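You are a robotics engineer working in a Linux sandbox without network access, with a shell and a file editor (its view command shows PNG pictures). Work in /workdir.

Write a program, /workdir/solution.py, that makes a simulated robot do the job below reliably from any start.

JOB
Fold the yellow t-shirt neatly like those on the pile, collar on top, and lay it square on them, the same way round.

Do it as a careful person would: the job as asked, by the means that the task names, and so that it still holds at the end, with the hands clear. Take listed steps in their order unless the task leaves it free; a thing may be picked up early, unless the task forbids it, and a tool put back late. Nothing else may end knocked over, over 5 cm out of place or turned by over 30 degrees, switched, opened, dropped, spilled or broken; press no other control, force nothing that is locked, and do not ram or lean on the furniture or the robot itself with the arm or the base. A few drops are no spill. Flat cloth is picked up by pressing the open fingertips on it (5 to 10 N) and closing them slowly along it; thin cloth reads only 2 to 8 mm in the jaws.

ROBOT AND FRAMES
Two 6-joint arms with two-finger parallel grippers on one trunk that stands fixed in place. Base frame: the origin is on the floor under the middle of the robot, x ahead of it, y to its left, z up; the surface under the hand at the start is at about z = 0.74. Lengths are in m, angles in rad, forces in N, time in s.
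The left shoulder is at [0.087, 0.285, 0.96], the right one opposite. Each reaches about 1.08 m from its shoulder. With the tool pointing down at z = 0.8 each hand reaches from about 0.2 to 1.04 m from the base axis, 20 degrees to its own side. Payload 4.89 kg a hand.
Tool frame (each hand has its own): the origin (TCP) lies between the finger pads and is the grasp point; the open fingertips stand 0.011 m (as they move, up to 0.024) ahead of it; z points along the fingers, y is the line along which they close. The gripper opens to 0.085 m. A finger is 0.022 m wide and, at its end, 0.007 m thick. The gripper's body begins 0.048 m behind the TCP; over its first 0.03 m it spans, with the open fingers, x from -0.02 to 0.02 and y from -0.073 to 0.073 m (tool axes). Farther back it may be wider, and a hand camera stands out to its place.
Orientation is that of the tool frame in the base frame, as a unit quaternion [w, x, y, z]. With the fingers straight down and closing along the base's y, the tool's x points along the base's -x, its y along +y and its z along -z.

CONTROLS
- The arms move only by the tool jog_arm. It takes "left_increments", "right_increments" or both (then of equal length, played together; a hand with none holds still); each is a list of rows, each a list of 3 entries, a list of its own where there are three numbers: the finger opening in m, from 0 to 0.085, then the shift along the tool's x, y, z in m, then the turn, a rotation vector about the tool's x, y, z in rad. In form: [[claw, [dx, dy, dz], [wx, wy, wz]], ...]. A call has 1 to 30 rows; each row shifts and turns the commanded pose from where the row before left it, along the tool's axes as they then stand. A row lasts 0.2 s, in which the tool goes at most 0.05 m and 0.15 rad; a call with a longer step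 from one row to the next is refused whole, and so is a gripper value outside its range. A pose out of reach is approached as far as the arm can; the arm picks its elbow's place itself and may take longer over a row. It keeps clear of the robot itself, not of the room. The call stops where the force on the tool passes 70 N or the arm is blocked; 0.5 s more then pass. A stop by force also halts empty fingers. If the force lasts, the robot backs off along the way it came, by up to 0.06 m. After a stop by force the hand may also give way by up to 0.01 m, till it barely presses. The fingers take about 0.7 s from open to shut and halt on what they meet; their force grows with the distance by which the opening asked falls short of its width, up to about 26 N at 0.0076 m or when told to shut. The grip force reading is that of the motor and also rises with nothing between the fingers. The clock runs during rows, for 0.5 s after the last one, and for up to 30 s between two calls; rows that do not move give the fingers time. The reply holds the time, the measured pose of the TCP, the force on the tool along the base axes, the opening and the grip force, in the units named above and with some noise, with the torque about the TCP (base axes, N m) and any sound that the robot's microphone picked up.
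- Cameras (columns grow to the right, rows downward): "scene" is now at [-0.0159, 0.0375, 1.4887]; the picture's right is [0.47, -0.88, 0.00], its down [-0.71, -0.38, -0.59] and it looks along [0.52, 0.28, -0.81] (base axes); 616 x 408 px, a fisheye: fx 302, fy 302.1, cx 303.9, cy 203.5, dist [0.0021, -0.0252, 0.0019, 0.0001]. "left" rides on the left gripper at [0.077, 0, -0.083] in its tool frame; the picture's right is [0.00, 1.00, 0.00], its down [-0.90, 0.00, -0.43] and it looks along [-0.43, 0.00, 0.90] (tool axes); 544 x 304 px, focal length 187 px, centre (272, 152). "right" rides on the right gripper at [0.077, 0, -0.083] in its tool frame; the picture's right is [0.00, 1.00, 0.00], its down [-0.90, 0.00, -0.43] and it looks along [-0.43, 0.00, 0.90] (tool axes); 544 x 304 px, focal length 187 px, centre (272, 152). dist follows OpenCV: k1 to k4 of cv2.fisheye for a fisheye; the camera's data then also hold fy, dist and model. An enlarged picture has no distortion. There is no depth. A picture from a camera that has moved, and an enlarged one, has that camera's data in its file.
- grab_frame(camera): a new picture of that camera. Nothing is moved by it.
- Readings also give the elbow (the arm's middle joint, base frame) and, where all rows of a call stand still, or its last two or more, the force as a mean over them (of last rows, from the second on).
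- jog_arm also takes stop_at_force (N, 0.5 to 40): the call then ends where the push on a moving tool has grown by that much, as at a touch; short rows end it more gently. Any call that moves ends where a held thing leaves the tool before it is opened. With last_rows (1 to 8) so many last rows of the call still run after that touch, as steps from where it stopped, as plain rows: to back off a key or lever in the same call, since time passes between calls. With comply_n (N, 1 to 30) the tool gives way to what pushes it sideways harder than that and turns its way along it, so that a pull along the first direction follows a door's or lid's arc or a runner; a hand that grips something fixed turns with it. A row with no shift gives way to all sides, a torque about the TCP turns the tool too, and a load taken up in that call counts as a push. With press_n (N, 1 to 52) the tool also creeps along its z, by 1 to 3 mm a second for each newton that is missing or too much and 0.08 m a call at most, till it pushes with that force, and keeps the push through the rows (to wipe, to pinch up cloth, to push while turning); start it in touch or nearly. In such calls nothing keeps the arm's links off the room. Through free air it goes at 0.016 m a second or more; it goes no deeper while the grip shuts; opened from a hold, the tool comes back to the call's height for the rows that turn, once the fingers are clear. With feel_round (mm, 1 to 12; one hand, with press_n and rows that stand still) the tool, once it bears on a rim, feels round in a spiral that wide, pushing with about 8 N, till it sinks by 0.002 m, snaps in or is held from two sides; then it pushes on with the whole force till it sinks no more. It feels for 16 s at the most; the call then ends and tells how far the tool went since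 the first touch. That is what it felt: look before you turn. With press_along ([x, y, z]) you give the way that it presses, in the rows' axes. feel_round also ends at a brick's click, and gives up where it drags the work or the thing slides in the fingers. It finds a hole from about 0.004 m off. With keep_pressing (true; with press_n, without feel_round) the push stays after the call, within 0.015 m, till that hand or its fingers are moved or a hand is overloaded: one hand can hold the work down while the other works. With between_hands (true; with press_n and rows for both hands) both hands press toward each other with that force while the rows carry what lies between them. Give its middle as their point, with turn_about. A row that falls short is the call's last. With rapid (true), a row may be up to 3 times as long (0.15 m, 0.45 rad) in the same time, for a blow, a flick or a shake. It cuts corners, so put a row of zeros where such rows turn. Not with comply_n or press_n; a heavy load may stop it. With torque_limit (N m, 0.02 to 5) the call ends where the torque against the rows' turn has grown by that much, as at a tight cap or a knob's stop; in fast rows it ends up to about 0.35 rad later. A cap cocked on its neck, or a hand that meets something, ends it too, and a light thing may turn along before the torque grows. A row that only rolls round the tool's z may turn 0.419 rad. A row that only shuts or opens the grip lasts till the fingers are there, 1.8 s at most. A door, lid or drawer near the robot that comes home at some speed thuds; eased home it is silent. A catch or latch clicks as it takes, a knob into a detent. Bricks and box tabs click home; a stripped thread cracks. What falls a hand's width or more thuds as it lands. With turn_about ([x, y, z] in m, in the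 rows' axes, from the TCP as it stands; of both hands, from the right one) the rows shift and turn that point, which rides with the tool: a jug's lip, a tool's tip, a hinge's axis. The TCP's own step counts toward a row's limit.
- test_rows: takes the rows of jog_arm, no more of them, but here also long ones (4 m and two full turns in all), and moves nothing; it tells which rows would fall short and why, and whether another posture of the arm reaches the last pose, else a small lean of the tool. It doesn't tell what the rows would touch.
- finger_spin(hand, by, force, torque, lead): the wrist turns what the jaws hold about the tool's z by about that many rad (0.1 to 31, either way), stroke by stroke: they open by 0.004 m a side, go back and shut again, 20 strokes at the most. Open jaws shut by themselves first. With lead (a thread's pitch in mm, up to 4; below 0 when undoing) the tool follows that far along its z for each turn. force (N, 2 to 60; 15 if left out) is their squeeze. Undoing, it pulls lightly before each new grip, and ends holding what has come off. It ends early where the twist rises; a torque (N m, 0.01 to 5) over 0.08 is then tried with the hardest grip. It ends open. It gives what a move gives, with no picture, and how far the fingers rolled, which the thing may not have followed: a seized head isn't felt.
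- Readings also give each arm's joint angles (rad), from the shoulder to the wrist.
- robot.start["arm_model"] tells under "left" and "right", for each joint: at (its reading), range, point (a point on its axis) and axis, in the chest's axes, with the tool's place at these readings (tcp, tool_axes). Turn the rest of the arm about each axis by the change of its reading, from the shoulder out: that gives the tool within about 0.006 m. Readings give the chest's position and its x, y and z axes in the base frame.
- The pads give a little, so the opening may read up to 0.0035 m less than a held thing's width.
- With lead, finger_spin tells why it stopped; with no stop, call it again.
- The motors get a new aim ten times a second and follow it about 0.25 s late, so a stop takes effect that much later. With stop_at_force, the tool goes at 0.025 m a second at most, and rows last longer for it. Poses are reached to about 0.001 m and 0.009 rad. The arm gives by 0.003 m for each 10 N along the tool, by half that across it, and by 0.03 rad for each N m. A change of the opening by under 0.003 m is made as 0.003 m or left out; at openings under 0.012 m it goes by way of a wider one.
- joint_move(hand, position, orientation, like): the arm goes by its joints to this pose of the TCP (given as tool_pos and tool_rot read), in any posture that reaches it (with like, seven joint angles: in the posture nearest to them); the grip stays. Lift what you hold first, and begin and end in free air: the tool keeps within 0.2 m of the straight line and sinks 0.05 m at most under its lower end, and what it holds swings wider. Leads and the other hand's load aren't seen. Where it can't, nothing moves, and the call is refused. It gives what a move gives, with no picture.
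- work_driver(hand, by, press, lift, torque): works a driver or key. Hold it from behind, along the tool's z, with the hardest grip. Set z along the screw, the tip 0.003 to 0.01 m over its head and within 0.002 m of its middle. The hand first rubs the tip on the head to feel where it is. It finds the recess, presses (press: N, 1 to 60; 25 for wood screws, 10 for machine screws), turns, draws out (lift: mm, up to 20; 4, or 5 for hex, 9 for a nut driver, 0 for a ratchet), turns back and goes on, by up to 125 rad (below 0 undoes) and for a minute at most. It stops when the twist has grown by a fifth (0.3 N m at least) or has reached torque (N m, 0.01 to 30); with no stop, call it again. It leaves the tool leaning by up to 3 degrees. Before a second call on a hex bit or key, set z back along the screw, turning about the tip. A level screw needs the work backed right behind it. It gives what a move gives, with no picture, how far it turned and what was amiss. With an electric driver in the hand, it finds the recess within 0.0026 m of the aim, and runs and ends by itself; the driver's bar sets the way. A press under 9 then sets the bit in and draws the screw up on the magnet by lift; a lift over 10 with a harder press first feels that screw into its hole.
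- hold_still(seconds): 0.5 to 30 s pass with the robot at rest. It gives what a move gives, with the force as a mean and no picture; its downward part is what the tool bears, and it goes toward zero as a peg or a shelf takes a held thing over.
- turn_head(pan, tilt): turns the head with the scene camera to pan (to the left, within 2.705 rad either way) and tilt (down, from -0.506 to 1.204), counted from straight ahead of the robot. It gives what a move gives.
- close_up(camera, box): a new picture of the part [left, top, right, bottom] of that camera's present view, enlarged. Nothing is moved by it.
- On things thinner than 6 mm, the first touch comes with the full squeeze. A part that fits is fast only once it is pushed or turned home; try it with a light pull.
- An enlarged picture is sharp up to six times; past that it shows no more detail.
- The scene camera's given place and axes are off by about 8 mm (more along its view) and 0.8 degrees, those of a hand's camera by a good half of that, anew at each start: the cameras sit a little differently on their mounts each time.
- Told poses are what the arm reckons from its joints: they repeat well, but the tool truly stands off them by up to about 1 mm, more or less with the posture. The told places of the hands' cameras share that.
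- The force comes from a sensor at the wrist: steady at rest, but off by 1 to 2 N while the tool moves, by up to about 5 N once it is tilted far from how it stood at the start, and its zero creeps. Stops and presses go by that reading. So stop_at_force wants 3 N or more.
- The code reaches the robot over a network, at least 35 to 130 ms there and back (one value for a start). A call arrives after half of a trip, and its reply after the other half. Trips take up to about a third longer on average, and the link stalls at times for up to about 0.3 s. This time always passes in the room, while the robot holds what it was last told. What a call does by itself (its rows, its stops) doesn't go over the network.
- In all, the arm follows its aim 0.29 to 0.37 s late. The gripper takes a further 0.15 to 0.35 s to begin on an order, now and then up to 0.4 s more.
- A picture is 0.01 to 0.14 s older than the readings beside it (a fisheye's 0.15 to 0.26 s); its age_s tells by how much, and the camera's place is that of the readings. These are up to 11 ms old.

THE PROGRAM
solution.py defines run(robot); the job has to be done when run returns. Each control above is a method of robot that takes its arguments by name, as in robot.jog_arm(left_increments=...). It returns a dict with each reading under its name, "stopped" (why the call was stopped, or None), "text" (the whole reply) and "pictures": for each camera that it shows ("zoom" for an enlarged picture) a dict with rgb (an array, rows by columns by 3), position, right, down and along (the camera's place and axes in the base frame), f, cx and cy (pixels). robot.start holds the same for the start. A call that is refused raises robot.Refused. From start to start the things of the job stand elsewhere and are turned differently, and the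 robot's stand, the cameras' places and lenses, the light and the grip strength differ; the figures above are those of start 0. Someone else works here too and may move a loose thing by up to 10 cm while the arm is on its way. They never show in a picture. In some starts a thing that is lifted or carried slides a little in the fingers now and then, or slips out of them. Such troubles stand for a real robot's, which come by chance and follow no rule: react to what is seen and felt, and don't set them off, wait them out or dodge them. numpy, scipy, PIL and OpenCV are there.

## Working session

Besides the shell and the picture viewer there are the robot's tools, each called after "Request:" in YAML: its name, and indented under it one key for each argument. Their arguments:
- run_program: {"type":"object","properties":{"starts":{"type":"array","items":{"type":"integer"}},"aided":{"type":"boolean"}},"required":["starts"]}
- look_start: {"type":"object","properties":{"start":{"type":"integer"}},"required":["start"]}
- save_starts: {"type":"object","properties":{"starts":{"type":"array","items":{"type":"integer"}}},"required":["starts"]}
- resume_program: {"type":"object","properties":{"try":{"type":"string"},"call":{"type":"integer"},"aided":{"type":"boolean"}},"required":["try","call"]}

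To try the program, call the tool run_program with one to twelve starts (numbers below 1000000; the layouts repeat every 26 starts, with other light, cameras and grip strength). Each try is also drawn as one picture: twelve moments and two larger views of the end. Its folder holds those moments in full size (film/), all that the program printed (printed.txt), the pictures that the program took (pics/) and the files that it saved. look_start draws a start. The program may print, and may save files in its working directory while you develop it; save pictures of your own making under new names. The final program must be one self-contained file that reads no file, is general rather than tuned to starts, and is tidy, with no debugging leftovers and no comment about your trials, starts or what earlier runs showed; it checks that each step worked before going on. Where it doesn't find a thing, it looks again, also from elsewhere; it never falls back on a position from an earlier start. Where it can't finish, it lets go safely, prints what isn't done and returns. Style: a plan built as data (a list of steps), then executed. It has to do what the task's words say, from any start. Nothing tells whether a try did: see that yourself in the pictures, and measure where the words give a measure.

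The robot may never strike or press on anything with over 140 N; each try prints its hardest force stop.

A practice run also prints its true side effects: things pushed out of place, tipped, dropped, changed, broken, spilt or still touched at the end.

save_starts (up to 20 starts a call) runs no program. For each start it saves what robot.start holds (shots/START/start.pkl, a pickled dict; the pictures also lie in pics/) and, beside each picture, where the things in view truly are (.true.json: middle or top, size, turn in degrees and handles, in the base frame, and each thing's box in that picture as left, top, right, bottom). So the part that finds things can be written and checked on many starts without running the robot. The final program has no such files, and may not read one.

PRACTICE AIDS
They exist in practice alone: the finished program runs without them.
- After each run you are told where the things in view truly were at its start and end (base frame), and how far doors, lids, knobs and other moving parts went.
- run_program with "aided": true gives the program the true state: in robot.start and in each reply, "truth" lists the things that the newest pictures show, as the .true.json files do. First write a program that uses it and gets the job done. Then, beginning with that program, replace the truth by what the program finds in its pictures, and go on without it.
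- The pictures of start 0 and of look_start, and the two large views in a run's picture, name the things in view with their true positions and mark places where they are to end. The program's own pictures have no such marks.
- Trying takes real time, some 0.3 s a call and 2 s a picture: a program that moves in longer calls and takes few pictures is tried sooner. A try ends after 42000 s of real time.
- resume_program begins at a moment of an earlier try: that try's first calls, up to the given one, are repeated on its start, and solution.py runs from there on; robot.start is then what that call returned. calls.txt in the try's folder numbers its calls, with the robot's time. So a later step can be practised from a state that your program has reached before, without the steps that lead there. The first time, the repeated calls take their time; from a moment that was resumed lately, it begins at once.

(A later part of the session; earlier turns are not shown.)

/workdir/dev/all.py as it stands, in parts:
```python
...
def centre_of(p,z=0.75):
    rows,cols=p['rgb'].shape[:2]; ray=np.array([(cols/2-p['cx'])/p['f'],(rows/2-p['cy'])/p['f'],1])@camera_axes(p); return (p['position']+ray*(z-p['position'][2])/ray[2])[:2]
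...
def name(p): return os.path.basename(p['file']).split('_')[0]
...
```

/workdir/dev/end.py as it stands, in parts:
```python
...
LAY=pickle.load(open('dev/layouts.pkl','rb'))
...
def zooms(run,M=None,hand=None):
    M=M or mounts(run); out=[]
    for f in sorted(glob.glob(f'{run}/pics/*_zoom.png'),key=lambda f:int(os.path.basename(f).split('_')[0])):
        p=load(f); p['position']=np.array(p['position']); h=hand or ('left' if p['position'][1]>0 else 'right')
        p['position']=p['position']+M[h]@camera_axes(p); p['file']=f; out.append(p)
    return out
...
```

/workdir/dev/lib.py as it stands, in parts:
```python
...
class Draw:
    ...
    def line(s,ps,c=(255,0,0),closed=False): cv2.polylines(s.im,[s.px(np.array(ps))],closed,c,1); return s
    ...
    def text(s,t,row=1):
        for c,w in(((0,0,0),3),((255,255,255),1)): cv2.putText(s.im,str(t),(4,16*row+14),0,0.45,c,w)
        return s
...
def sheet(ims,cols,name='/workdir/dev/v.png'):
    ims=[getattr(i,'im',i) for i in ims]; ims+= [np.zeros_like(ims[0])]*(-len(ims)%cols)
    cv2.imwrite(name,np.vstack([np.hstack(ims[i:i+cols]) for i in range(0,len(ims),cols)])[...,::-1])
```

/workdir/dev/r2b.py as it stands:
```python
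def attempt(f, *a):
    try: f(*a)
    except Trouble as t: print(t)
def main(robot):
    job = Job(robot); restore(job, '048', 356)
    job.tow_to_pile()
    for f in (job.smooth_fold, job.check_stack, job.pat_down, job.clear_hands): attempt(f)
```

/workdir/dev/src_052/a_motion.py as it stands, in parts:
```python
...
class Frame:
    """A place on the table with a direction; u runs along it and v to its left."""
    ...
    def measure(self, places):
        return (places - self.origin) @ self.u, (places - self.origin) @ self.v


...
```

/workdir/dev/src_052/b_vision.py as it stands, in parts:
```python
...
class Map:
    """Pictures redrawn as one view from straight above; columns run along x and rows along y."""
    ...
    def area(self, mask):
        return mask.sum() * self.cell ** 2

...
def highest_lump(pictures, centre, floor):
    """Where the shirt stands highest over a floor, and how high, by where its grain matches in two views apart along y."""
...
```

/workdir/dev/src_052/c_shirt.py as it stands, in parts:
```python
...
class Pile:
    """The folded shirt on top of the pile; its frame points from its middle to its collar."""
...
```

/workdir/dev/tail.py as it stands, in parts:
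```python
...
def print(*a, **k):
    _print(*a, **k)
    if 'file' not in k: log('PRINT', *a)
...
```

```bash
cd /workdir && cat src/d_tracks.py; cat dev/t40.py; cat dev/all.py
```

```text
# ---------------------------------------------------------------- ways of handling cloth
# A track is one hand's list of poses: it hovers, takes hold, carries, lets go and rises.

BITE, SCOOP_LEAN = 0.021, 0.9
TOW = 0.18  # a folded shirt drawn by a corner turns about a point this far behind the grip
SLEW, LAG = 0.065, 0.007  # it trails this much nearer to lengthwise than its diagonal, and this much farther behind
REACH, ASKEW = 1.098, 0.9


def view_pose(hand, spot, height=0.0, distance=0.35):
    """The most upright pose from which the hand's camera has this spot in the middle of its free view."""
    outward = unit(spot - arm_base(hand)[:2])
    poses = [pose(spot - distance * np.sin(lean) * outward, height + distance * np.cos(lean), 0, lean * outward, 0.085)
             for lean in np.arange(0, 1.2, 0.05)]
    return min(poses, key=lambda p: Posture(hand, p).strain)


def pinch(place, yaw, opening, lean=(0, 0), hover=0.13):
    """Press the open fingertips on the cloth and close them along it."""
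    return [pose(place, height, yaw, lean, opening) for height in (hover, 0.02, 0)] + [pose(place, 0, yaw, lean)]


def release(place, height, yaw, onward, lean=(0, 0), opening=0.025):
    """Set the cloth down, open, and wipe its pinched edge flat on the way out."""
    return [pose(place, height, yaw, lean), pose(place, height, yaw, lean, opening),
            pose(place + onward, height + 0.015, yaw, lean, opening), pose(place + onward, 0.13, yaw, lean, opening)]


def drag_out(tip, outward, line, turn, height):
    """Let the shirt hang free from one tip, turned by so much, then draw it out along the line."""
    grip, yaw = tip - 0.01 * outward, jaw_yaw(left_of(outward))
    turned = yaw + turn
    return [pinch(grip, yaw, 0.04, hover=0.15)
            + [pose(grip - 0.03 * outward, 0.24, yaw), pose((grip + line.origin) / 2, 0.44, yaw + turn / 2)]
            + [pose(line.origin, height, turned)] * 8
            + [pose(line.origin, 0.42, turned), pose(line.place(0.15), 0.26, turned), pose(line.place(0.41), 0.04, turned)]
            + release(line.place(0.44), 0.012, turned, 0.02 * line.u, opening=0.04)]


def draw_aside(grip, way, distance):
    """Lift an edge a little and draw it this way, off what lies under it."""
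    yaw = jaw_yaw(grip.outward)
    return (pinch(grip.place, yaw, 0.03) + [pose(grip.place + part * distance * way, 0.05, yaw) for part in (0.2, 0.75)]
            + release(grip.place + distance * way, 0.012, yaw, 0.025 * way))


def lay_out(grips, outward, flip, target, opening, spread, shear):
    """Let the shirt hang from two grips at one edge and draw it out along the target; a flip of -1 turns it over.

    To keep the arms apart, the hands lean toward each other by spread, and while they carry, along y by shear.
    """
    held = Frame((grips[0].place + grips[1].place) / 2, outward)
    turn = wrap(bearing(target.u) - bearing(flip * held.u))
    tracks = []
    for grip in grips:
        toe = wrap(bearing(grip.outward) - bearing(held.u))
        yaw, (ahead, aside) = jaw_yaw(held.u), held.measure(grip.place)
        length, end_yaw = LENGTH - grip.drop - 0.012, yaw + turn + flip * 0.6 * toe
        tilt, slant = -spread * np.sign(aside), np.array([0, shear * np.sign(aside)])
        track = pinch(grip.place, yaw + toe, opening, tilt * held.v)
        for part, height in ((0, 0.1), (0.35, 0.27), (0.7, 0.39), (1, 0.47)):
            between = Frame((1 - part) * held.origin + part * target.origin, along(bearing(held.u) + part * turn))
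            track.append(pose(between.place((1 - part) * ahead, aside), height - part * grip.drop,
                              (1 - part) * (yaw + toe) + part * end_yaw, tilt * between.v + slant))
        lean = tilt * flip * target.v
        track += [pose(target.place(u, flip * aside), height, end_yaw, lean + part * slant)
                  for u, height, part in ((0, length + 0.01, 1), (0.12, length - 0.1, 1), (length - 0.05, 0.05, 0.3))]
        tracks.append(track + release(target.place(length, flip * aside), 0.012, end_yaw, 0.025 * target.u, lean))
    return tracks


def fold_over(edge, inward, depth, hover, lean):
    """Carry an edge in an arch over a fold line that lies so deep inside it."""
    grip, yaw, reach = edge + 0.012 * inward, jaw_yaw(inward), depth - 0.012
    arch = [pose(grip + reach * (1 - np.cos(angle)) * inward, 0.003 + 0.0045 * angle + 0.7 * reach * np.sin(angle), yaw, lean)
            for angle in np.pi * np.array([0.2, 0.4, 0.6, 0.8])]
    return pinch(grip, yaw, 0.03, lean, hover) + arch + release(grip + 2 * reach * inward, 0.017, yaw, 0.025 * inward, lean)


def fold_top_down(strip, crease, tops, aside, spread):
    """Both hands carry the strip's top edge (lateral place: how far up it is there) over a crease, and a little aside."""
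    tracks, yaw = [], jaw_yaw(strip.u)
    for v, top in tops.items():
        start, lean = top - 0.016, -spread * np.sign(v) * strip.v
        end = 2 * crease - start
        arch = [(start - 0.02, v, 0.04), (start - 0.1, v, 0.09), (end + 0.1, v + aside, 0.09), (end + 0.03, v + aside, 0.04)]
        tracks.append(pinch(strip.place(start, v), yaw, 0.04, lean)
                      + [pose(strip.place(*place), height, yaw, lean) for *place, height in arch]
                      + release(strip.place(end, v + aside), 0.014, yaw, -0.025 * strip.u, lean))
    return tracks


def corner_grip(pack, middle, side, inset):
    """The grip on the pack's fold so far from one end of it, and the way to draw it, were its middle at this frame."""
    way = bearing(middle.u) + side * (bearing([-pack.length, pack.width]) + SLEW)
    return Frame(middle.place(BITE - pack.length / 2, side * (pack.width / 2 - inset)), along(way))


def tow_path(start, goal, first, second, straight=0.04):
    """Places and headings of a grip that tows the pack from the start to the goal, on a curve and then straight."""
    begin, end = start.place(-TOW), goal.place(LAG - TOW - straight)
    controls = np.array([begin, begin + first * start.u, end - second * goal.u, end])
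    t = np.linspace(0, 1, 200)[:, None] ** 2
    curve = np.hstack([(1 - t) ** 3, 3 * t * (1 - t) ** 2, 3 * t * t * (1 - t), t ** 3]) @ controls
    pivots = np.vstack([curve, goal.place(LAG - TOW - np.linspace(straight, 0, 20)[1:])])
    headings = np.unwrap(bearing(np.gradient(pivots, axis=0).T))
    places = pivots + TOW * along(headings).T
    run = np.r_[0, np.cumsum(np.linalg.norm(np.diff(places, axis=0), axis=1))]
    stops = np.linspace(0, run[-1], int(run[-1] / 0.03) + 2)
    return np.column_stack([np.interp(stops, run, c) for c in places.T]), np.interp(stops, run, headings)


def best_tow_path(hand, pack, pile, side, room):
    """The gentlest path, for a grip near one end of the pack's fold, that stays on the table and in reach and ends straight."""
    base = arm_base(hand)[:2]

    def cost(path):
        places, headings = path
        middles = places - 0.115 * along(headings).T
        near = np.linalg.norm(middles - pile.frame.origin, axis=1) < 0.27
        bends = np.sum(np.diff(headings) ** 2 * (1 + 10 * near[1:])) + 10 * max(0, np.ptp(headings[-4:]) - 0.15)
        overreach = max(0, np.linalg.norm(places - base, axis=1).max() - REACH)
        overhang = max(0, 0.13 - room.margin(middles).min())
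        return bends + 0.01 * len(places) + 100 * overreach + 30 * overhang

    aim = Frame(pile.frame.place(-0.004), pile.frame.u)  # the pack spreads that way when it is let go
    for inset in np.arange(0.018, 0.043, 0.003):
        start, goal = (corner_grip(pack, middle, side, inset) for middle in (pack.frame, aim))
        if np.linalg.norm(goal.origin - base) < REACH + 0.004:
            break
    handles = (0.01, 0.03, 0.06, 0.1, 0.15, 0.2, 0.3, 0.4)
    places, headings = min((tow_path(start, goal, *shape) for shape in itertools.product(handles, handles)), key=cost)
    radii = np.linalg.norm(places - base, axis=1, keepdims=True)
    return base + (places - base) * np.minimum(REACH / radii, 1), headings


def towing_pose(arms, hand, place, height, heading, wanted):
    """The pose, with level fingertips, that comes nearest to pointing back at the towed pack, but for the wanted swerve."""
    choices = sorted(itertools.product(np.arange(-2.1, 2.11, 0.1), np.arange(-0.3, 1.21, 0.05)),
                     key=lambda choice: 1.5 * abs(choice[0] - wanted) + abs(choice[1] - SCOOP_LEAN))
    best, least = None, np.inf
    for swerve, tilt in choices:
        p = scoop_pose(place, height, heading + swerve, tilt)
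        posture = Posture(hand, p)
        fault = max(0, posture.strain - 0.003)
        if fault < least - 0.001:
            fault += arms.intrusion(posture.spheres(), 0.02)
            if fault < least - 0.001:
                best, least = p, fault
        if least <= 0.001:
            break
    return best


def scoop_pose(place, height, backward, tilt=SCOOP_LEAN, opening=0.0):
    """One finger over the other, the hand standing off from its fingertips toward the bearing backward."""
    return pose(place, height, backward - np.pi / 2, -tilt * along(backward), opening)


def final_swerve(arms, hand, places, headings, pile):
    """How far askew the hand must stand at the end of a tow."""
    return 0.9 * max((towing_pose(arms, hand, place, pile.top + 0.035, heading, 0)[3] + np.pi / 2 - heading
                      for place, heading in zip(places[-5:], headings[-5:])), key=abs)


def tow_onto_pile(arms, hand, places, headings, swerve, pile):
    """Slide one finger under the pack's corner, swerve as the hand must at the end, close, and draw it onto the pile."""
    crossing = pile.top + 0.095  # drawn lower, the pack takes the pile's top shirt along
    heights = np.interp(np.linalg.norm(places - places[-1], axis=1), [0, 0.07, 0.22, 0.42],
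                        [pile.top + 0.024, crossing, crossing, 0.03])
    entry, opening = headings[0] + np.clip(swerve, -0.7, 0.7), 0.045
    low = (opening / 2 + 0.007) * np.sin(SCOOP_LEAN)
    track = [scoop_pose(places[0] + off * along(entry), height, entry, opening=opening)
             for off, height in ((0.05, 0.12), (0.05, low), (0.025, low), (0, low))]
    track += [scoop_pose(places[0], low, headings[0] + swerve, opening=jaws) for jaws in (opening, 0)]
    track += [towing_pose(arms, hand, *point, swerve) for point in zip(places[1:], heights[1:], headings[1:])]
    last, back = track[-1], 0.045 * along(headings[-1] + np.clip(swerve, -1.1, 1.1))
    return [track + [last + [*shift, rise, 0, 0, 0, 0.03] for shift, rise in (([0, 0], 0), (back, 0.003), (back, 0.1))]]
__name__='x'; import sys; args=sys.argv[1:]; sys.argv=sys.argv[:1]
exec(open('/workdir/dev/all.py').read())
ims=[]
src=open("/workdir/src/b_vision.py").read(); src=src[src.index("def highest_lump"):src.index("class Room")].rstrip()+", relief, sure * heights[np.argmax(matches, 0)], first\n"
def jet(H): return cv2.applyColorMap((H/0.05*255).clip(0,255).astype(np.uint8),cv2.COLORMAP_JET)[...,::-1]*(H>0)[...,None]
def one(pics,c,floor,tag,colour='yellow'):
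    exec(src.replace('view.yellow','view.'+colour),globals())
    place,h,rel,raw,w=highest_lump(pics,c,floor)
    print(tag,'%.0f'%(1e3*h),'median %.0f'%(1e3*np.median(raw[raw>0])),'sure %.2f'%(w.area(raw>0)/0.035))
    ims.extend([Draw(Map(pics[-1:],c,0.16,floor+0.018),200).text(tag,0),Draw(w,200,jet(raw)),Draw(w,200,jet(rel)).dot(place,(255,255,255)).text('%.0f'%(1e3*h),0)])
for a in args:
    if a.endswith('pkl'):
        d=pickle.load(open(a,'rb')); one(d['pictures'],d['spot'],d['h'],os.path.basename(a)[5:-4]+' true %.0f'%(1e3*(d['tee']['top_z']-0.74-d['h'])),'yellow')
    else:
        for run in sorted(glob.glob(f'runs/{a}_*')):
            n=int(run.split('start')[1]); one(zooms(run)[:2],LAY[n%26][0],0.015,str(n),'red')
if ims: sheet(ims,9)
"""every pack and stack look of clean runs: all.py RUN [starts]; cached in dev/cache"""
__name__='x'; exec(open('/workdir/dev/end.py').read())
import warnings; warnings.simplefilter('ignore')
def centre_of(p,z=0.75):
    rows,cols=p['rgb'].shape[:2]; ray=np.array([(cols/2-p['cx'])/p['f'],(rows/2-p['cy'])/p['f'],1])@camera_axes(p); return (p['position']+ray*(z-p['position'][2])/ray[2])[:2]
def episodes(run):
    Z=zooms(run); n=int(run.split('start')[1]); c,u=LAY[n%26][:2]; out=[]; kinds=[]
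    for p in Z:
        m=centre_of(p); v=Map([p],m,0.25,0.03,0.004); nearpile=np.linalg.norm(m-c)<0.2
        hover=np.linalg.norm(p['position']-np.r_[m,0.75])<0.36
        kinds.append('h' if hover else 'pile' if nearpile and v.area(v.yellow)<0.004 else 'stack' if nearpile else 'w')
    for i,k in enumerate(kinds):
        if k=='pile' and i>3 and i+1<len(Z) and kinds[i+1]=='w':
            j=i+2
            st=next((Z[q] for q in range(j,min(j+3,len(Z))) if kinds[q]=='stack'),None) if j<len(Z) and kinds[j]=='h' else None
            out.append((Z[i],Z[i+1],st,Z[i-3:i-1]))
    return out
def name(p): return os.path.basename(p['file']).split('_')[0]
if len(sys.argv)>1 and sys.argv[0].endswith('all.py'):
  ims=[]; S=300
  for run in sorted(glob.glob(f'runs/{sys.argv[1]}_*'),key=lambda r:int(r.split('start')[1])):
    n=int(run.split('start')[1])
    if len(sys.argv)>2 and str(n) not in sys.argv[2:]: continue
    for pp,pk,st,_ in episodes(run):
        pile=Pile([pp],centre_of(pp,0.78),0.047); fr=pile.frame; txt=f'{n} L{n%26} {name(pk)}'
        for p,h in((pk,0.016),(st,0.06)):
            if p is None: ims.append(np.zeros((S,S,3),np.uint8)); continue
            v=Map([p],centre_of(p),0.35,h); s=Shirt(v,largest_patch(v.yellow)); d=Draw(Map([p],s.middle if p is pk else fr.origin,0.17,h,0.001),S).text(f'{n}:{name(p)}',0)
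            try:
                k=Pack(s); t='L%.0f W%.0f so%.0f f%.2f oc%+.0f bc%+.0f'%(k.length*1e3,k.width*1e3,k.sticking_out*1e3,k.fill,k.off_centre*1e3,k.beyond_collar*1e3); d.text(t,16); t+=' flaw %.2f'%k.flaw(pile)
                if p is st:
                    t2='u%+.0f v%+.0f a%+.1f mis%.0f'%(*np.multiply(fr.measure(k.frame.origin),1000),np.degrees(k.frame.u@fr.v),k.misfit(pile)*1e3); d.text(t2,17); t+=' '+t2
            except Exception as e: t=str(e)
            if p is st: d.line(fr.place(np.array([1,1,-1,-1])*0.229/2,np.array([1,-1,-1,1])*0.189/2),(0,0,0),True)
            txt+=' | '+t; ims.append(d)
        print(txt)
  sheet(ims,6)
```

```bash
cd /workdir && cat > dev/t50.py <<'EOF'
__name__='x'; import sys; args=sys.argv[1:]; sys.argv=sys.argv[:1]
exec(open('/workdir/dev/all.py').read())
ims=[]
src=open("/workdir/src/b_vision.py").read(); src=src[src.index("def highest_lump"):src.index("class Room")].rstrip()+", relief, sure * heights[np.argmax(matches, 0)], first\n"
exec(src)
def jet(H): return cv2.applyColorMap((H/0.06*255).clip(0,255).astype(np.uint8),cv2.COLORMAP_JET)[...,::-1]*(H>0)[...,None]
for n in args[1:]:
    run=f'runs/{args[0]}_start{n}'; Z=zooms(run); c,u=LAY[int(n)%26][:2]
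    pile=Pile(Z[:2],c); print(n,'top %.1f'%(pile.top*1e3),pile.frame.origin,c)
    kinds=[]
    for p in Z:
        m=centre_of(p); v=Map([p],m,0.25,0.03,0.004); nearpile=np.linalg.norm(m-c)<0.25
        hover=np.linalg.norm(p['position']-np.r_[m,0.75])<0.36
        kinds.append('h' if hover else 'pile' if nearpile and v.area(v.yellow)<0.004 else 'stack' if nearpile else 'w')
    cur=pile
    for i,k in enumerate(kinds):
        if k=='pile' and i>1:
            try:
                cur=Pile([Z[i]],c,pile.top); print('  pile',name(Z[i]),np.round(np.multiply(pile.frame.measure(cur.frame.origin),1e3)))
                ims.append(Draw(Map([Z[i]],c,0.17,pile.top,0.001),260).text('pile '+name(Z[i]),0).line(pile.frame.place(np.array([1,1,-1,-1])*0.229/2,np.array([1,-1,-1,1])*0.189/2),(0,0,0),True))
            except Exception as e: print(e)
        if k=='stack' and i+1<len(Z) and kinds[i+1]=='stack':
            a,b=Z[i],Z[i+1]
            if np.linalg.norm(centre_of(a,0.78)-cur.frame.origin)>np.linalg.norm(centre_of(b,0.78)-cur.frame.origin)+0.05:
                place,h,rel,raw,w=highest_lump([a,b],cur.frame.origin,pile.top)
                print('  lump',name(a),name(b),'%.0f'%(h*1e3),'median %.0f'%(1e3*np.median(raw[raw>0])),np.round(np.multiply(cur.frame.measure(place),1e3)))
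                ims.extend([Draw(Map([b],cur.frame.origin,0.16,pile.top+0.018),260).text(n+':'+name(b),0),Draw(w,260,jet(rel)).dot(place,(255,255,255)).text('%.0f'%(1e3*h),0)])
sheet(ims,7)
EOF
python3 dev/t50.py 052 366 346 318 327 333; sed -n '/^def highest_lump/,/^class Room/p' src/b_vision.py
```

```text
366 top 30.0 [ 1.145 -0.655] [ 1.138 -0.65 ]
  pile 221 [1. 1.]
  lump 237 239 65 median 24 [-29.  -0.]
  pile 356 [-3.  0.]
  pile 505 [-9. -0.]
  lump 521 523 60 median 34 [-25.  -8.]
  pile 632 [-10.   0.]
  lump 648 650 54 median 38 [-9. 26.]
  pile 750 [-17.  -1.]
  lump 765 767 50 median 36 [ 8. 31.]
346 top 38.0 [ 1.139 -0.513] [ 1.138 -0.509]
  pile 117 [ 0. -0.]
  lump 134 137 45 median 28 [-54.  13.]
  lump 143 145 40 median 26 [13.  5.]
318 top 42.0 [ 0.497 -0.665] [ 0.495 -0.665]
  pile 089 [0. 0.]
  lump 102 104 38 median 24 [11. 14.]
  lump 111 113 33 median 24 [-6. 23.]
327 top 42.0 [ 0.442 -0.563] [ 0.445 -0.565]
  pile 158 [1. 1.]
  lump 170 172 33 median 24 [-57.  68.]
333 top 42.0 [0.706 0.718] [0.705 0.715]
  pile 130 [-1. -0.]
  lump 143 145 34 median 22 [-78.  69.]
def highest_lump(pictures, centre, floor):
    """Where the shirt stands highest over a floor, and how high, by where its grain matches in two views apart along y."""
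    def grain(view):
        shade = np.log(np.maximum(view.rgb.sum(2), 0) + 20)
        slope = gaussian_filter(shade, 1.0, order=(1, 0)) * view.grown(largest_patch(view.yellow, convex=True), -0.006)
        return slope / np.sqrt(gaussian_filter(slope ** 2, 2.7) + 1e-8)

    heights, matches = np.arange(0, 0.07, 0.002), []
    for height in heights:
        first, second = (Map([picture], centre, 0.16, floor + height) for picture in pictures)
        matches.append(gaussian_filter(grain(first) * grain(second), 4.5))
    sure = (np.max(matches, 0) > 0.45) & (np.ptp(matches, axis=0) > 0.55)
    relief = gaussian_filter(median_filter(sure * heights[np.argmax(matches, 0)], 11), 2)
    return first.xy.reshape(-1, 2)[np.argmax(relief)], relief.max()


class Room:
```

View /workdir/dev/v.png

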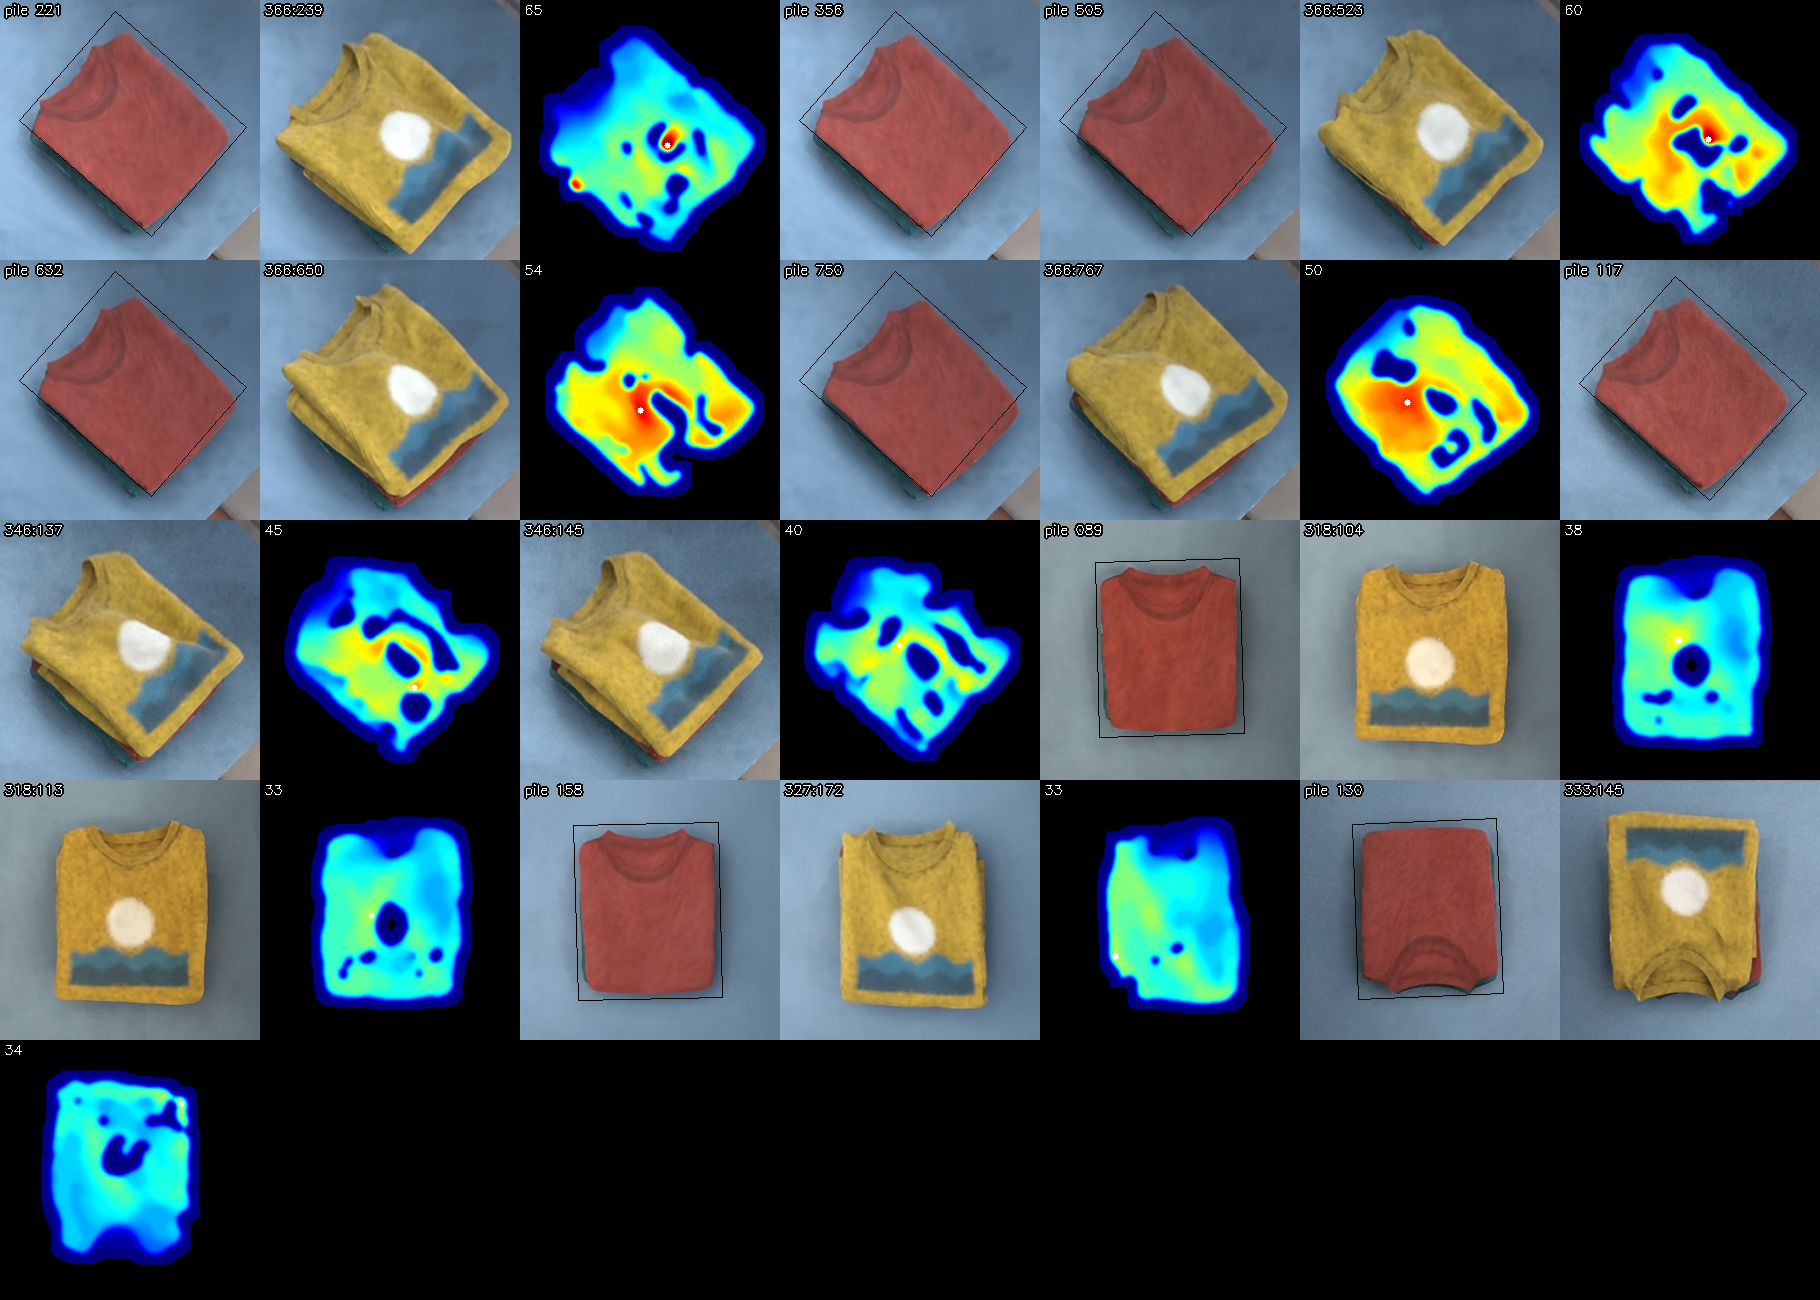

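```bash
cd /workdir && sed -n '/^class Pile/,/^class [A-OQ-Z]/p' src/b_vision.py src/c_shirt.py | head -120; sed -n '/^class Map/,/^def highest_lump/p' src/b_vision.py; grep -n "top" src/*.py | grep -i "pile" 
```

```text
class Pile:
    """The folded shirt on top of the pile; its frame points from its middle to its collar."""

    def __init__(self, pictures, near, top=None):
        self.top = top or self.height_by_parallax(pictures, near)
        view = Map(pictures[-1:], near, 0.3, self.top - 0.008)
        mask = self.patch(view, near)
        if view.area(mask) < 0.025 or (mask & view.grown(~view.seen, 0.005)).any():
            raise Trouble("the pile is not in full view")
        centre, sides, angle = cv2.minAreaRect(view.outline(mask).astype(np.float32))
        self.width, self.length = sorted(sides)
        self.size = [self.length, self.width] + 2 * ROUNDING
        axis = along(np.radians(angle + 90 * (sides[1] > sides[0])))
        seams = view.seams(mask)

        def likeness(way):
            return max(neckline(view, seams, Frame(centre + (self.length / 2 - setback) * way, way), half_width,
                                np.arange(0.03, 0.07, 0.003)) for setback in (0, 0.008) for half_width in (0.04, 0.045, 0.05))

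        self.frame = Frame(centre, max((axis, -axis), key=likeness))

    def distances(self, places):
        """How far each of these places lies outside its edges."""
        u, v = self.frame.measure(places)
        return np.maximum(abs(u) - self.length / 2, abs(v) - self.width / 2)

    def distance(self, places):
        return np.min(self.distances(places))

    @staticmethod
    def patch(view, near):
        red = view.red & view.grown(view.grown(view.blue, 0.16), -0.16) & (np.linalg.norm(view.xy - near, axis=2) < 0.27)
        return largest_patch(view.grown(view.grown(red, -0.006), 0.006))

    def height_by_parallax(self, pictures, near):
        """The height at which the pictures agree best about where the pile is."""
        heights, misfits = np.arange(0.01, 0.12, 0.004), []
        for height in heights:
            first, second = (self.patch(Map([picture], near, 0.3, height, 0.003), near) for picture in pictures)
            misfits.append((first ^ second).sum() / max((first | second).sum(), 1))
        return heights[np.argmin(misfits)] + 0.008
class Map:
    """Pictures redrawn as one view from straight above; columns run along x and rows along y."""

    def __init__(self, pictures, centre, half, height=0.004, cell=0.0015):
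        self.pictures, self.height, self.cell = pictures, height, cell
        self.corner = np.asarray(centre, float) - half
        ticks = np.arange(0, 2 * half, cell)
        self.xy = self.corner + np.dstack(np.meshgrid(ticks, ticks))
        points = np.dstack([self.xy, np.full(self.xy.shape[:2], TABLE_Z + height)])
        total, weights = np.zeros(points.shape, np.float32), np.zeros(points.shape[:2], np.float32)
        for picture in pictures:
            column, row = (a.astype(np.float32) for a in project(picture, points))
            rows, columns = picture["rgb"].shape[:2]
            margin = np.minimum(np.minimum(column, columns - 1 - column), np.minimum(row, rows - 1 - row))
            weight = (np.maximum(margin, 0) / 100) ** 4
            total += weight[..., None] * cv2.remap(picture["rgb"], column, row, cv2.INTER_CUBIC)
            weights += weight
        self.seen = weights > 0
        self.rgb = total / np.maximum(weights, 1e-20)[..., None]
        red, green, blue = np.moveaxis(cv2.GaussianBlur(self.rgb, (0, 0), 0.7), 2, 0)
        self.yellow = (green - blue > 0.28 * green + 2) & (green > 0.62 * red)
        self.red = (red > 1.5 * green + 5) & (red > 1.4 * blue)
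        blueness = (blue + 1) / (abs(red) + 1)
        blueness /= np.percentile(blueness[self.seen], 92).clip(1.0, 1.6) if self.seen.any() else 1  # the table's is 1
        self.blue = (blueness > 0.84) & (blue > 50)
        self.pale = ~self.yellow & (blueness > 0.55) & (blueness < 0.84) & (red > 90)

    def at(self, layer, xy):
        """What a layer holds at these places; beyond the map, what it holds at its rim."""
        cells = np.round((np.asarray(xy) - self.corner) / self.cell).astype(int).clip(0, len(layer) - 1)
        return layer[cells[..., 1], cells[..., 0]]

    def grown(self, mask, distance):
        return grown(mask, distance / self.cell)

    def area(self, mask):
        return mask.sum() * self.cell ** 2

    def seams(self, cloth):
        """Thin dark lines on the cloth, from 0 (none) to 1 (plain)."""
        shade = np.log(np.maximum(self.rgb[..., 0] + self.rgb[..., 1], 0) + 5)
        xx, yy, xy = (gaussian_filter(shade, 0.0016 / self.cell, order) for order in ((0, 2), (2, 0), (1, 1)))
        valley = (xx + yy) / 2 + np.hypot((xx - yy) / 2, xy)
        inner = self.grown(cloth, -0.004)
        grain = np.median(abs(xx - yy)[inner]) if inner.any() else 1.0
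        return maximum_filter(np.clip((valley / grain - 2.5) / 2.5, 0, 1) * inner, 3)

    def outline(self, mask):
        """The border of a patch as evenly spaced places, anticlockwise."""
        places = gaussian_filter1d(self.corner + self.cell * border(mask), 1.0, axis=0, mode="wrap")
        places = np.vstack([places, places[:1]])
        run = np.r_[0, np.cumsum(np.linalg.norm(np.diff(places, axis=0), axis=1))]
        return np.column_stack([np.interp(np.arange(0, run[-1], SPACING), run, c) for c in places.T])


def highest_lump(pictures, centre, floor):
src/b_vision.py:140:    """The table top, the heap and the pile, from a wide view."""
src/c_shirt.py:247:    """The folded shirt on top of the pile; its frame points from its middle to its collar."""
src/d_tracks.py:164:    return 0.9 * max((towing_pose(arms, hand, place, pile.top + 0.035, heading, 0)[3] + np.pi / 2 - heading
src/d_tracks.py:170:    crossing = pile.top + 0.095  # drawn lower, the pack takes the pile's top shirt along
src/d_tracks.py:172:                        [pile.top + 0.024, crossing, crossing, 0.03])
src/e_job.py:74:        return self.pile.top if self.pile.distance(place) < 0.02 else 0.0
src/e_job.py:123:                pile = Pile([self.picture_of(near, self.pile.top)], near, self.pile.top)
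src/e_job.py:432:        down = within_reach(hand, pose(place, self.pile.top, bearing(ahead), lean * ahead, 0.02))
src/e_job.py:458:        below = Map(view.pictures, pile.frame.origin, 0.22, pile.top - 0.012)
src/e_job.py:465:        middle, floor = self.pile.frame.origin, self.pile.top
```

```bash
cd /workdir && cat > dev/t51.py <<'EOF'
__name__='x'; import sys; args=sys.argv[1:]; sys.argv=sys.argv[:1]
exec(open('/workdir/dev/all.py').read())
from multiprocessing import Pool
src=open("/workdir/src/b_vision.py").read(); src=src[src.index("def highest_lump"):src.index("class Room")].rstrip()+", relief, sure * heights[np.argmax(matches, 0)], first\n"
exec(src.replace('view.yellow','view.red'))
def one(run):
    n=int(run.split('start')[1]); c,u=LAY[n%26][:2]
    try:
        Z=zooms(run)[:2]; pile=Pile(Z,c)
        place,h,rel,raw,w=highest_lump(Z,c,0.005)
        return '%s L%d top %.0f grain %.0f sure %.2f  off u%+.0f v%+.0f L%.0f W%.0f'%(run[5:],n%26,pile.top*1e3,5+1e3*np.median(raw[raw>0]),w.area(raw>0)/0.035,*np.multiply(Frame(c,u).measure(pile.frame.origin),1e3),pile.length*1e3,pile.width*1e3)
    except Exception as e: return run+' '+str(e)
runs=[r for a in args for r in sorted(glob.glob(f'runs/{a}_*'))]
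with Pool(4) as P:
    for t in P.imap(one,runs): print(t)
EOF
nproc; time python3 dev/t51.py 042 048 052
```

```text
2Traceback (most recent call last):
  File "/workdir/dev/t51.py", line 15, in <module>
    for t in P.imap(one,runs): print(t)
             ~~~~~~^^^^^^^^^^
    raise value
    put(task)
    ~~~^^^^^^
    self._send_bytes(_ForkingPickler.dumps(obj))
                     ~~~~~~~~~~~~~~~~~~~~~^^^^^
    cls(buf, protocol).dump(obj)
    ~~~~~~~~~~~~~~~~~~~~~~~^^^^^
_pickle.PicklingError: Can't pickle <function one at 0x7f3439496fc0>: attribute lookup one on x failed

real	0m0.425s
user	0m0.564s
sys	0m0.057s
```

```bash
cd /workdir && python3 - <<'EOF'
s=open('dev/t51.py').read()
s=s[:s.index('with Pool')]+"for r in runs: print(one(r),flush=True)\n"
open('dev/t51.py','w').write(s)
EOF
time (python3 dev/t51.py 042 052 > /tmp/a.txt & python3 dev/t51.py 048 > /tmp/b.txt; wait); cat /tmp/a.txt /tmp/b.txt | sort -k2,2V
```

```text
048_start338 L0 top 46 grain 35 sure 0.83  off u-1 v-3 L215 W177
048_start313 L1 top 42 grain 33 sure 0.79  off u-2 v-3 L218 W178
042_start288 L2 top 38 grain 37 sure 0.89  off u-3 v-8 L219 W180
048_start314 L2 top 38 grain 37 sure 0.84  off u-2 v-11 L220 W181
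052_start366 L2 top 30 grain 29 sure 0.92  off u+2 v-9 L222 W181
052_start315 L3 top 42 grain 35 sure 0.87  off u-4 v+0 L216 W179
048_start317 L5 top 38 grain 33 sure 0.81  off u-1 v-3 L217 W179
052_start318 L6 top 42 grain 37 sure 0.80  off u+2 v-0 L217 W179
042_start294 L8 top 38 grain 35 sure 0.81  off u-2 v-7 L218 W179
052_start346 L8 top 38 grain 33 sure 0.53  off u-2 v-4 L217 W177
048_start321 L9 top 46 grain 37 sure 0.78  off u-2 v-2 L213 W176
048_start322 L10 top 38 grain 35 sure 0.84  off u-0 v-3 L219 W178
052_start323 L11 top 42 grain 33 sure 0.72  off u-0 v+1 L216 W179
042_start298 L12 top 42 grain 35 sure 0.77  off u+2 v+1 L215 W178
048_start324 L12 top 46 grain 37 sure 0.34  off u-6 v+4 L213 W177
042_start299 L13 top 46 grain 39 sure 0.87  off u-4 v-3 L214 W176
052_start325 L13 top 42 grain 35 sure 0.92  off u-3 v-1 L216 W179
042_start300 L14 top 42 grain 35 sure 0.86  off u+1 v-1 L216 W178
048_start352 L14 top 42 grain 33 sure 0.42  off u+1 v+1 L216 W179
052_start327 L15 top 42 grain 35 sure 0.89  off u-3 v+2 L214 W177
048_start328 L16 top 42 grain 35 sure 0.89  off u-1 v-0 L216 W179
052_start354 L16 top 42 grain 33 sure 0.75  off u-0 v+3 L216 W179
042_start277 L17 top 42 grain 33 sure 0.74  off u-2 v+2 L216 W178
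052_start329 L17 top 38 grain 33 sure 0.84  off u-0 v+0 L216 W179
042_start278 L18 top 42 grain 35 sure 0.80  off u-2 v-5 L216 W178
042_start305 L19 top 42 grain 37 sure 0.61  off u-5 v-3 L215 W176
048_start357 L19 top 42 grain 37 sure 0.84  off u-4 v-7 L216 W178
042_start280 L20 top 42 grain 37 sure 0.83  off u-1 v-0 L215 W178
052_start332 L20 top 42 grain 35 sure 0.81  off u-4 v+1 L215 W177
042_start307 L21 top 46 grain 37 sure 0.80  off u-1 v+2 L215 W177
052_start333 L21 top 42 grain 35 sure 0.69  off u-1 v-3 L216 W178
042_start282 L22 top 42 grain 33 sure 0.81  off u+2 v-2 L216 W178
052_start334 L22 top 42 grain 35 sure 0.60  off u+3 v+5 L216 W179
042_start283 L23 top 46 grain 39 sure 0.54  off u-1 v-4 L213 W176
048_start336 L24 top 42 grain 35 sure 0.50  off u-4 v-2 L215 W178
048_start337 L25 top 42 grain 35 sure 0.85  off u-2 v+1 L217 W179
real	0m32.513s
user	0m48.542s
sys	0m1.914s
```

```bash
cd /workdir; cat build.sh; cat dev/r2.py; ls -t dev/*.py | head -20; tail -45 runs/052_start346/calls.txt | cut -c1-150; ls runs | tail -30
```

```text
#!/bin/bash
# build.sh            -> the clean program
# build.sh dev [x.py] -> with the development tail (and an experiment)
cd /workdir
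cat src/[a-e]_*.py > solution.py
if [ "$1" = dev ]; then cat dev/tail.py >> solution.py; [ -n "$2" ] && cat "$2" >> solution.py; fi
python3 -c "exec(open('solution.py').read()); print('built', len(open('solution.py').readlines()))"
sys.path.insert(0, '/workdir/dev')
from geo import load
def restore(job, run, k):
    """the job's state after the look at the pack in picture k of a clean run"""
    run = f'/workdir/runs/{run}_start{START()}'; M = {}
    for h in SIDE:
        M[h] = np.zeros(3)
        for f in sorted(glob.glob(f'{run}/pics/*_{h}.png'))[1:]:
            p = load(f); axes = camera_axes(p).T @ np.array([[0, 1, 0], [-0.9035, 0, -0.4286], [-0.4286, 0, 0.9035]])
            e = mount_error(p, p['position'] - axes @ [0.077, 0, -0.083], axes, 0.0852)
            if e is not None: M[h] = e; break
    job.mount = M; Z = {}
    for f in glob.glob(f'{run}/pics/*_zoom.png'): Z[int(os.path.basename(f).split('_')[0])] = f
    ks = sorted(Z)
    def pic(i):
        p = load(Z[i]); p['position'] = np.array(p['position']); p['position'] = p['position'] + M['left' if p['position'][1] > 0 else 'right'] @ camera_axes(p); return p
    job.room = Room([load(sorted(glob.glob(run + '/pics/*_scene.png'))[1])])
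    pile = Pile([pic(ks[0]), pic(ks[1])], job.room.pile)
    job.work = job.room.place_for(FLAT_SHAPE, [-1 if pile.frame.u[0] > 0 else 1, 0])
    job.take_pile(Pile([pic(ks[ks.index(k) - 1])], pile.frame.origin, pile.top))
    v = Map([pic(k)], job.work.origin, 0.48, 0.016); job.shirt = Shirt(v, largest_patch(v.yellow)); job.pack = Pack(job.shirt)
def red(robot):
    t = robot.truth.get('folded red t-shirt'); return t and (t['centre'], t['yaw'], t['tilt'])
def check(job):
    NOW[0] = 'check_stack'
    try: job.check_stack()
    except Trouble as t: print(t)
    print('red', red(job.robot), 'tee', job.robot.tee and job.robot.tee['corners'])
def stepped(robot, job, chunk=2, first=0.36):
    arms, pile = job.arms, job.pile; hand = nearer_hand(pile.frame.origin)
    path = best_tow_path(hand, job.pack, pile, job.far_side(), job.room); job.swerve = final_swerve(arms, hand, *path, pile)
    rest = job.take_hold(job.choose([tow_onto_pile(arms, hand, *path, job.swerve, pile)], [hand], 0.025))[hand]
    robot.turn_head(pan=float(bearing(pile.frame.origin)), tilt=0.7)
    i = int(np.argmax(np.linalg.norm(rest[:, :2] - path[0][-1], axis=1) < first)); arms.move({hand: rest[:i]})
    while i < len(rest):
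        arms.move({hand: rest[i:i + chunk]}); i += chunk
        shot(robot, 'tow', np.r_[(pile.frame.origin + arms.at[hand][:2]) / 2 + 0.05 * pile.frame.u, 0.78], 0.3)
        print(i, arms.at[hand], arms.reply[hand + '_wrist_force'], red(robot))
exec(open('/workdir/dev/r2b.py').read())
dev/t51.py
dev/t50.py
dev/solution_052.py
dev/r2b.py
dev/t42.py
dev/t40.py
dev/ed54.py
dev/tail.py
dev/ed53.py
dev/t41.py
dev/ed52.py
dev/ed51.py
dev/ed50.py
dev/t39.py
dev/t38.py
dev/t37.py
dev/solution_048.py
dev/t36.py
dev/ed49.py
dev/t35.py
75 152.6 s jog_arm
76 152.7 s close_up
77 157.7 s jog_arm
78 157.8 s close_up
79 160.6 s jog_arm
80 164.7 s jog_arm
81 167.3 s jog_arm
82 171.0 s jog_arm
83 171.1 s close_up
84 173.2 s jog_arm
85 173.3 s close_up
86 176.8 s jog_arm
87 176.9 s close_up
88 179.9 s jog_arm
89 183.2 s jog_arm
90 189.3 s jog_arm
91 193.7 s jog_arm
92 193.8 s close_up
93 197.9 s jog_arm
94 197.9 s close_up
95 202.7 s jog_arm
96 202.8 s close_up
97 207.8 s jog_arm
98 214.6 s jog_arm
99 221.1 s jog_arm
100 224.5 s jog_arm
101 225.8 s jog_arm
102 227.7 s jog_arm
103 229.2 s jog_arm
104 231.0 s jog_arm
105 231.1 s close_up
106 232.5 s jog_arm
107 232.6 s close_up
108 234.0 s jog_arm
109 234.1 s close_up
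110 236.4 s jog_arm
111 237.8 s jog_arm
112 239.6 s jog_arm
113 241.2 s jog_arm
114 243.4 s jog_arm
115 243.6 s close_up
116 245.0 s jog_arm
117 245.1 s close_up
118 245.8 s close_up
119 249.7 s jog_arm
045_start312
046_start312
047_start312
048_start313
048_start314
048_start317
048_start321
048_start322
048_start324
048_start328
048_start336
048_start337
048_start338
048_start352
048_start357
049_start312
050_start322
051_start322
052_start315
052_start318
052_start323
052_start325
052_start327
052_start329
052_start332
052_start333
052_start334
052_start346
052_start354
052_start366
```

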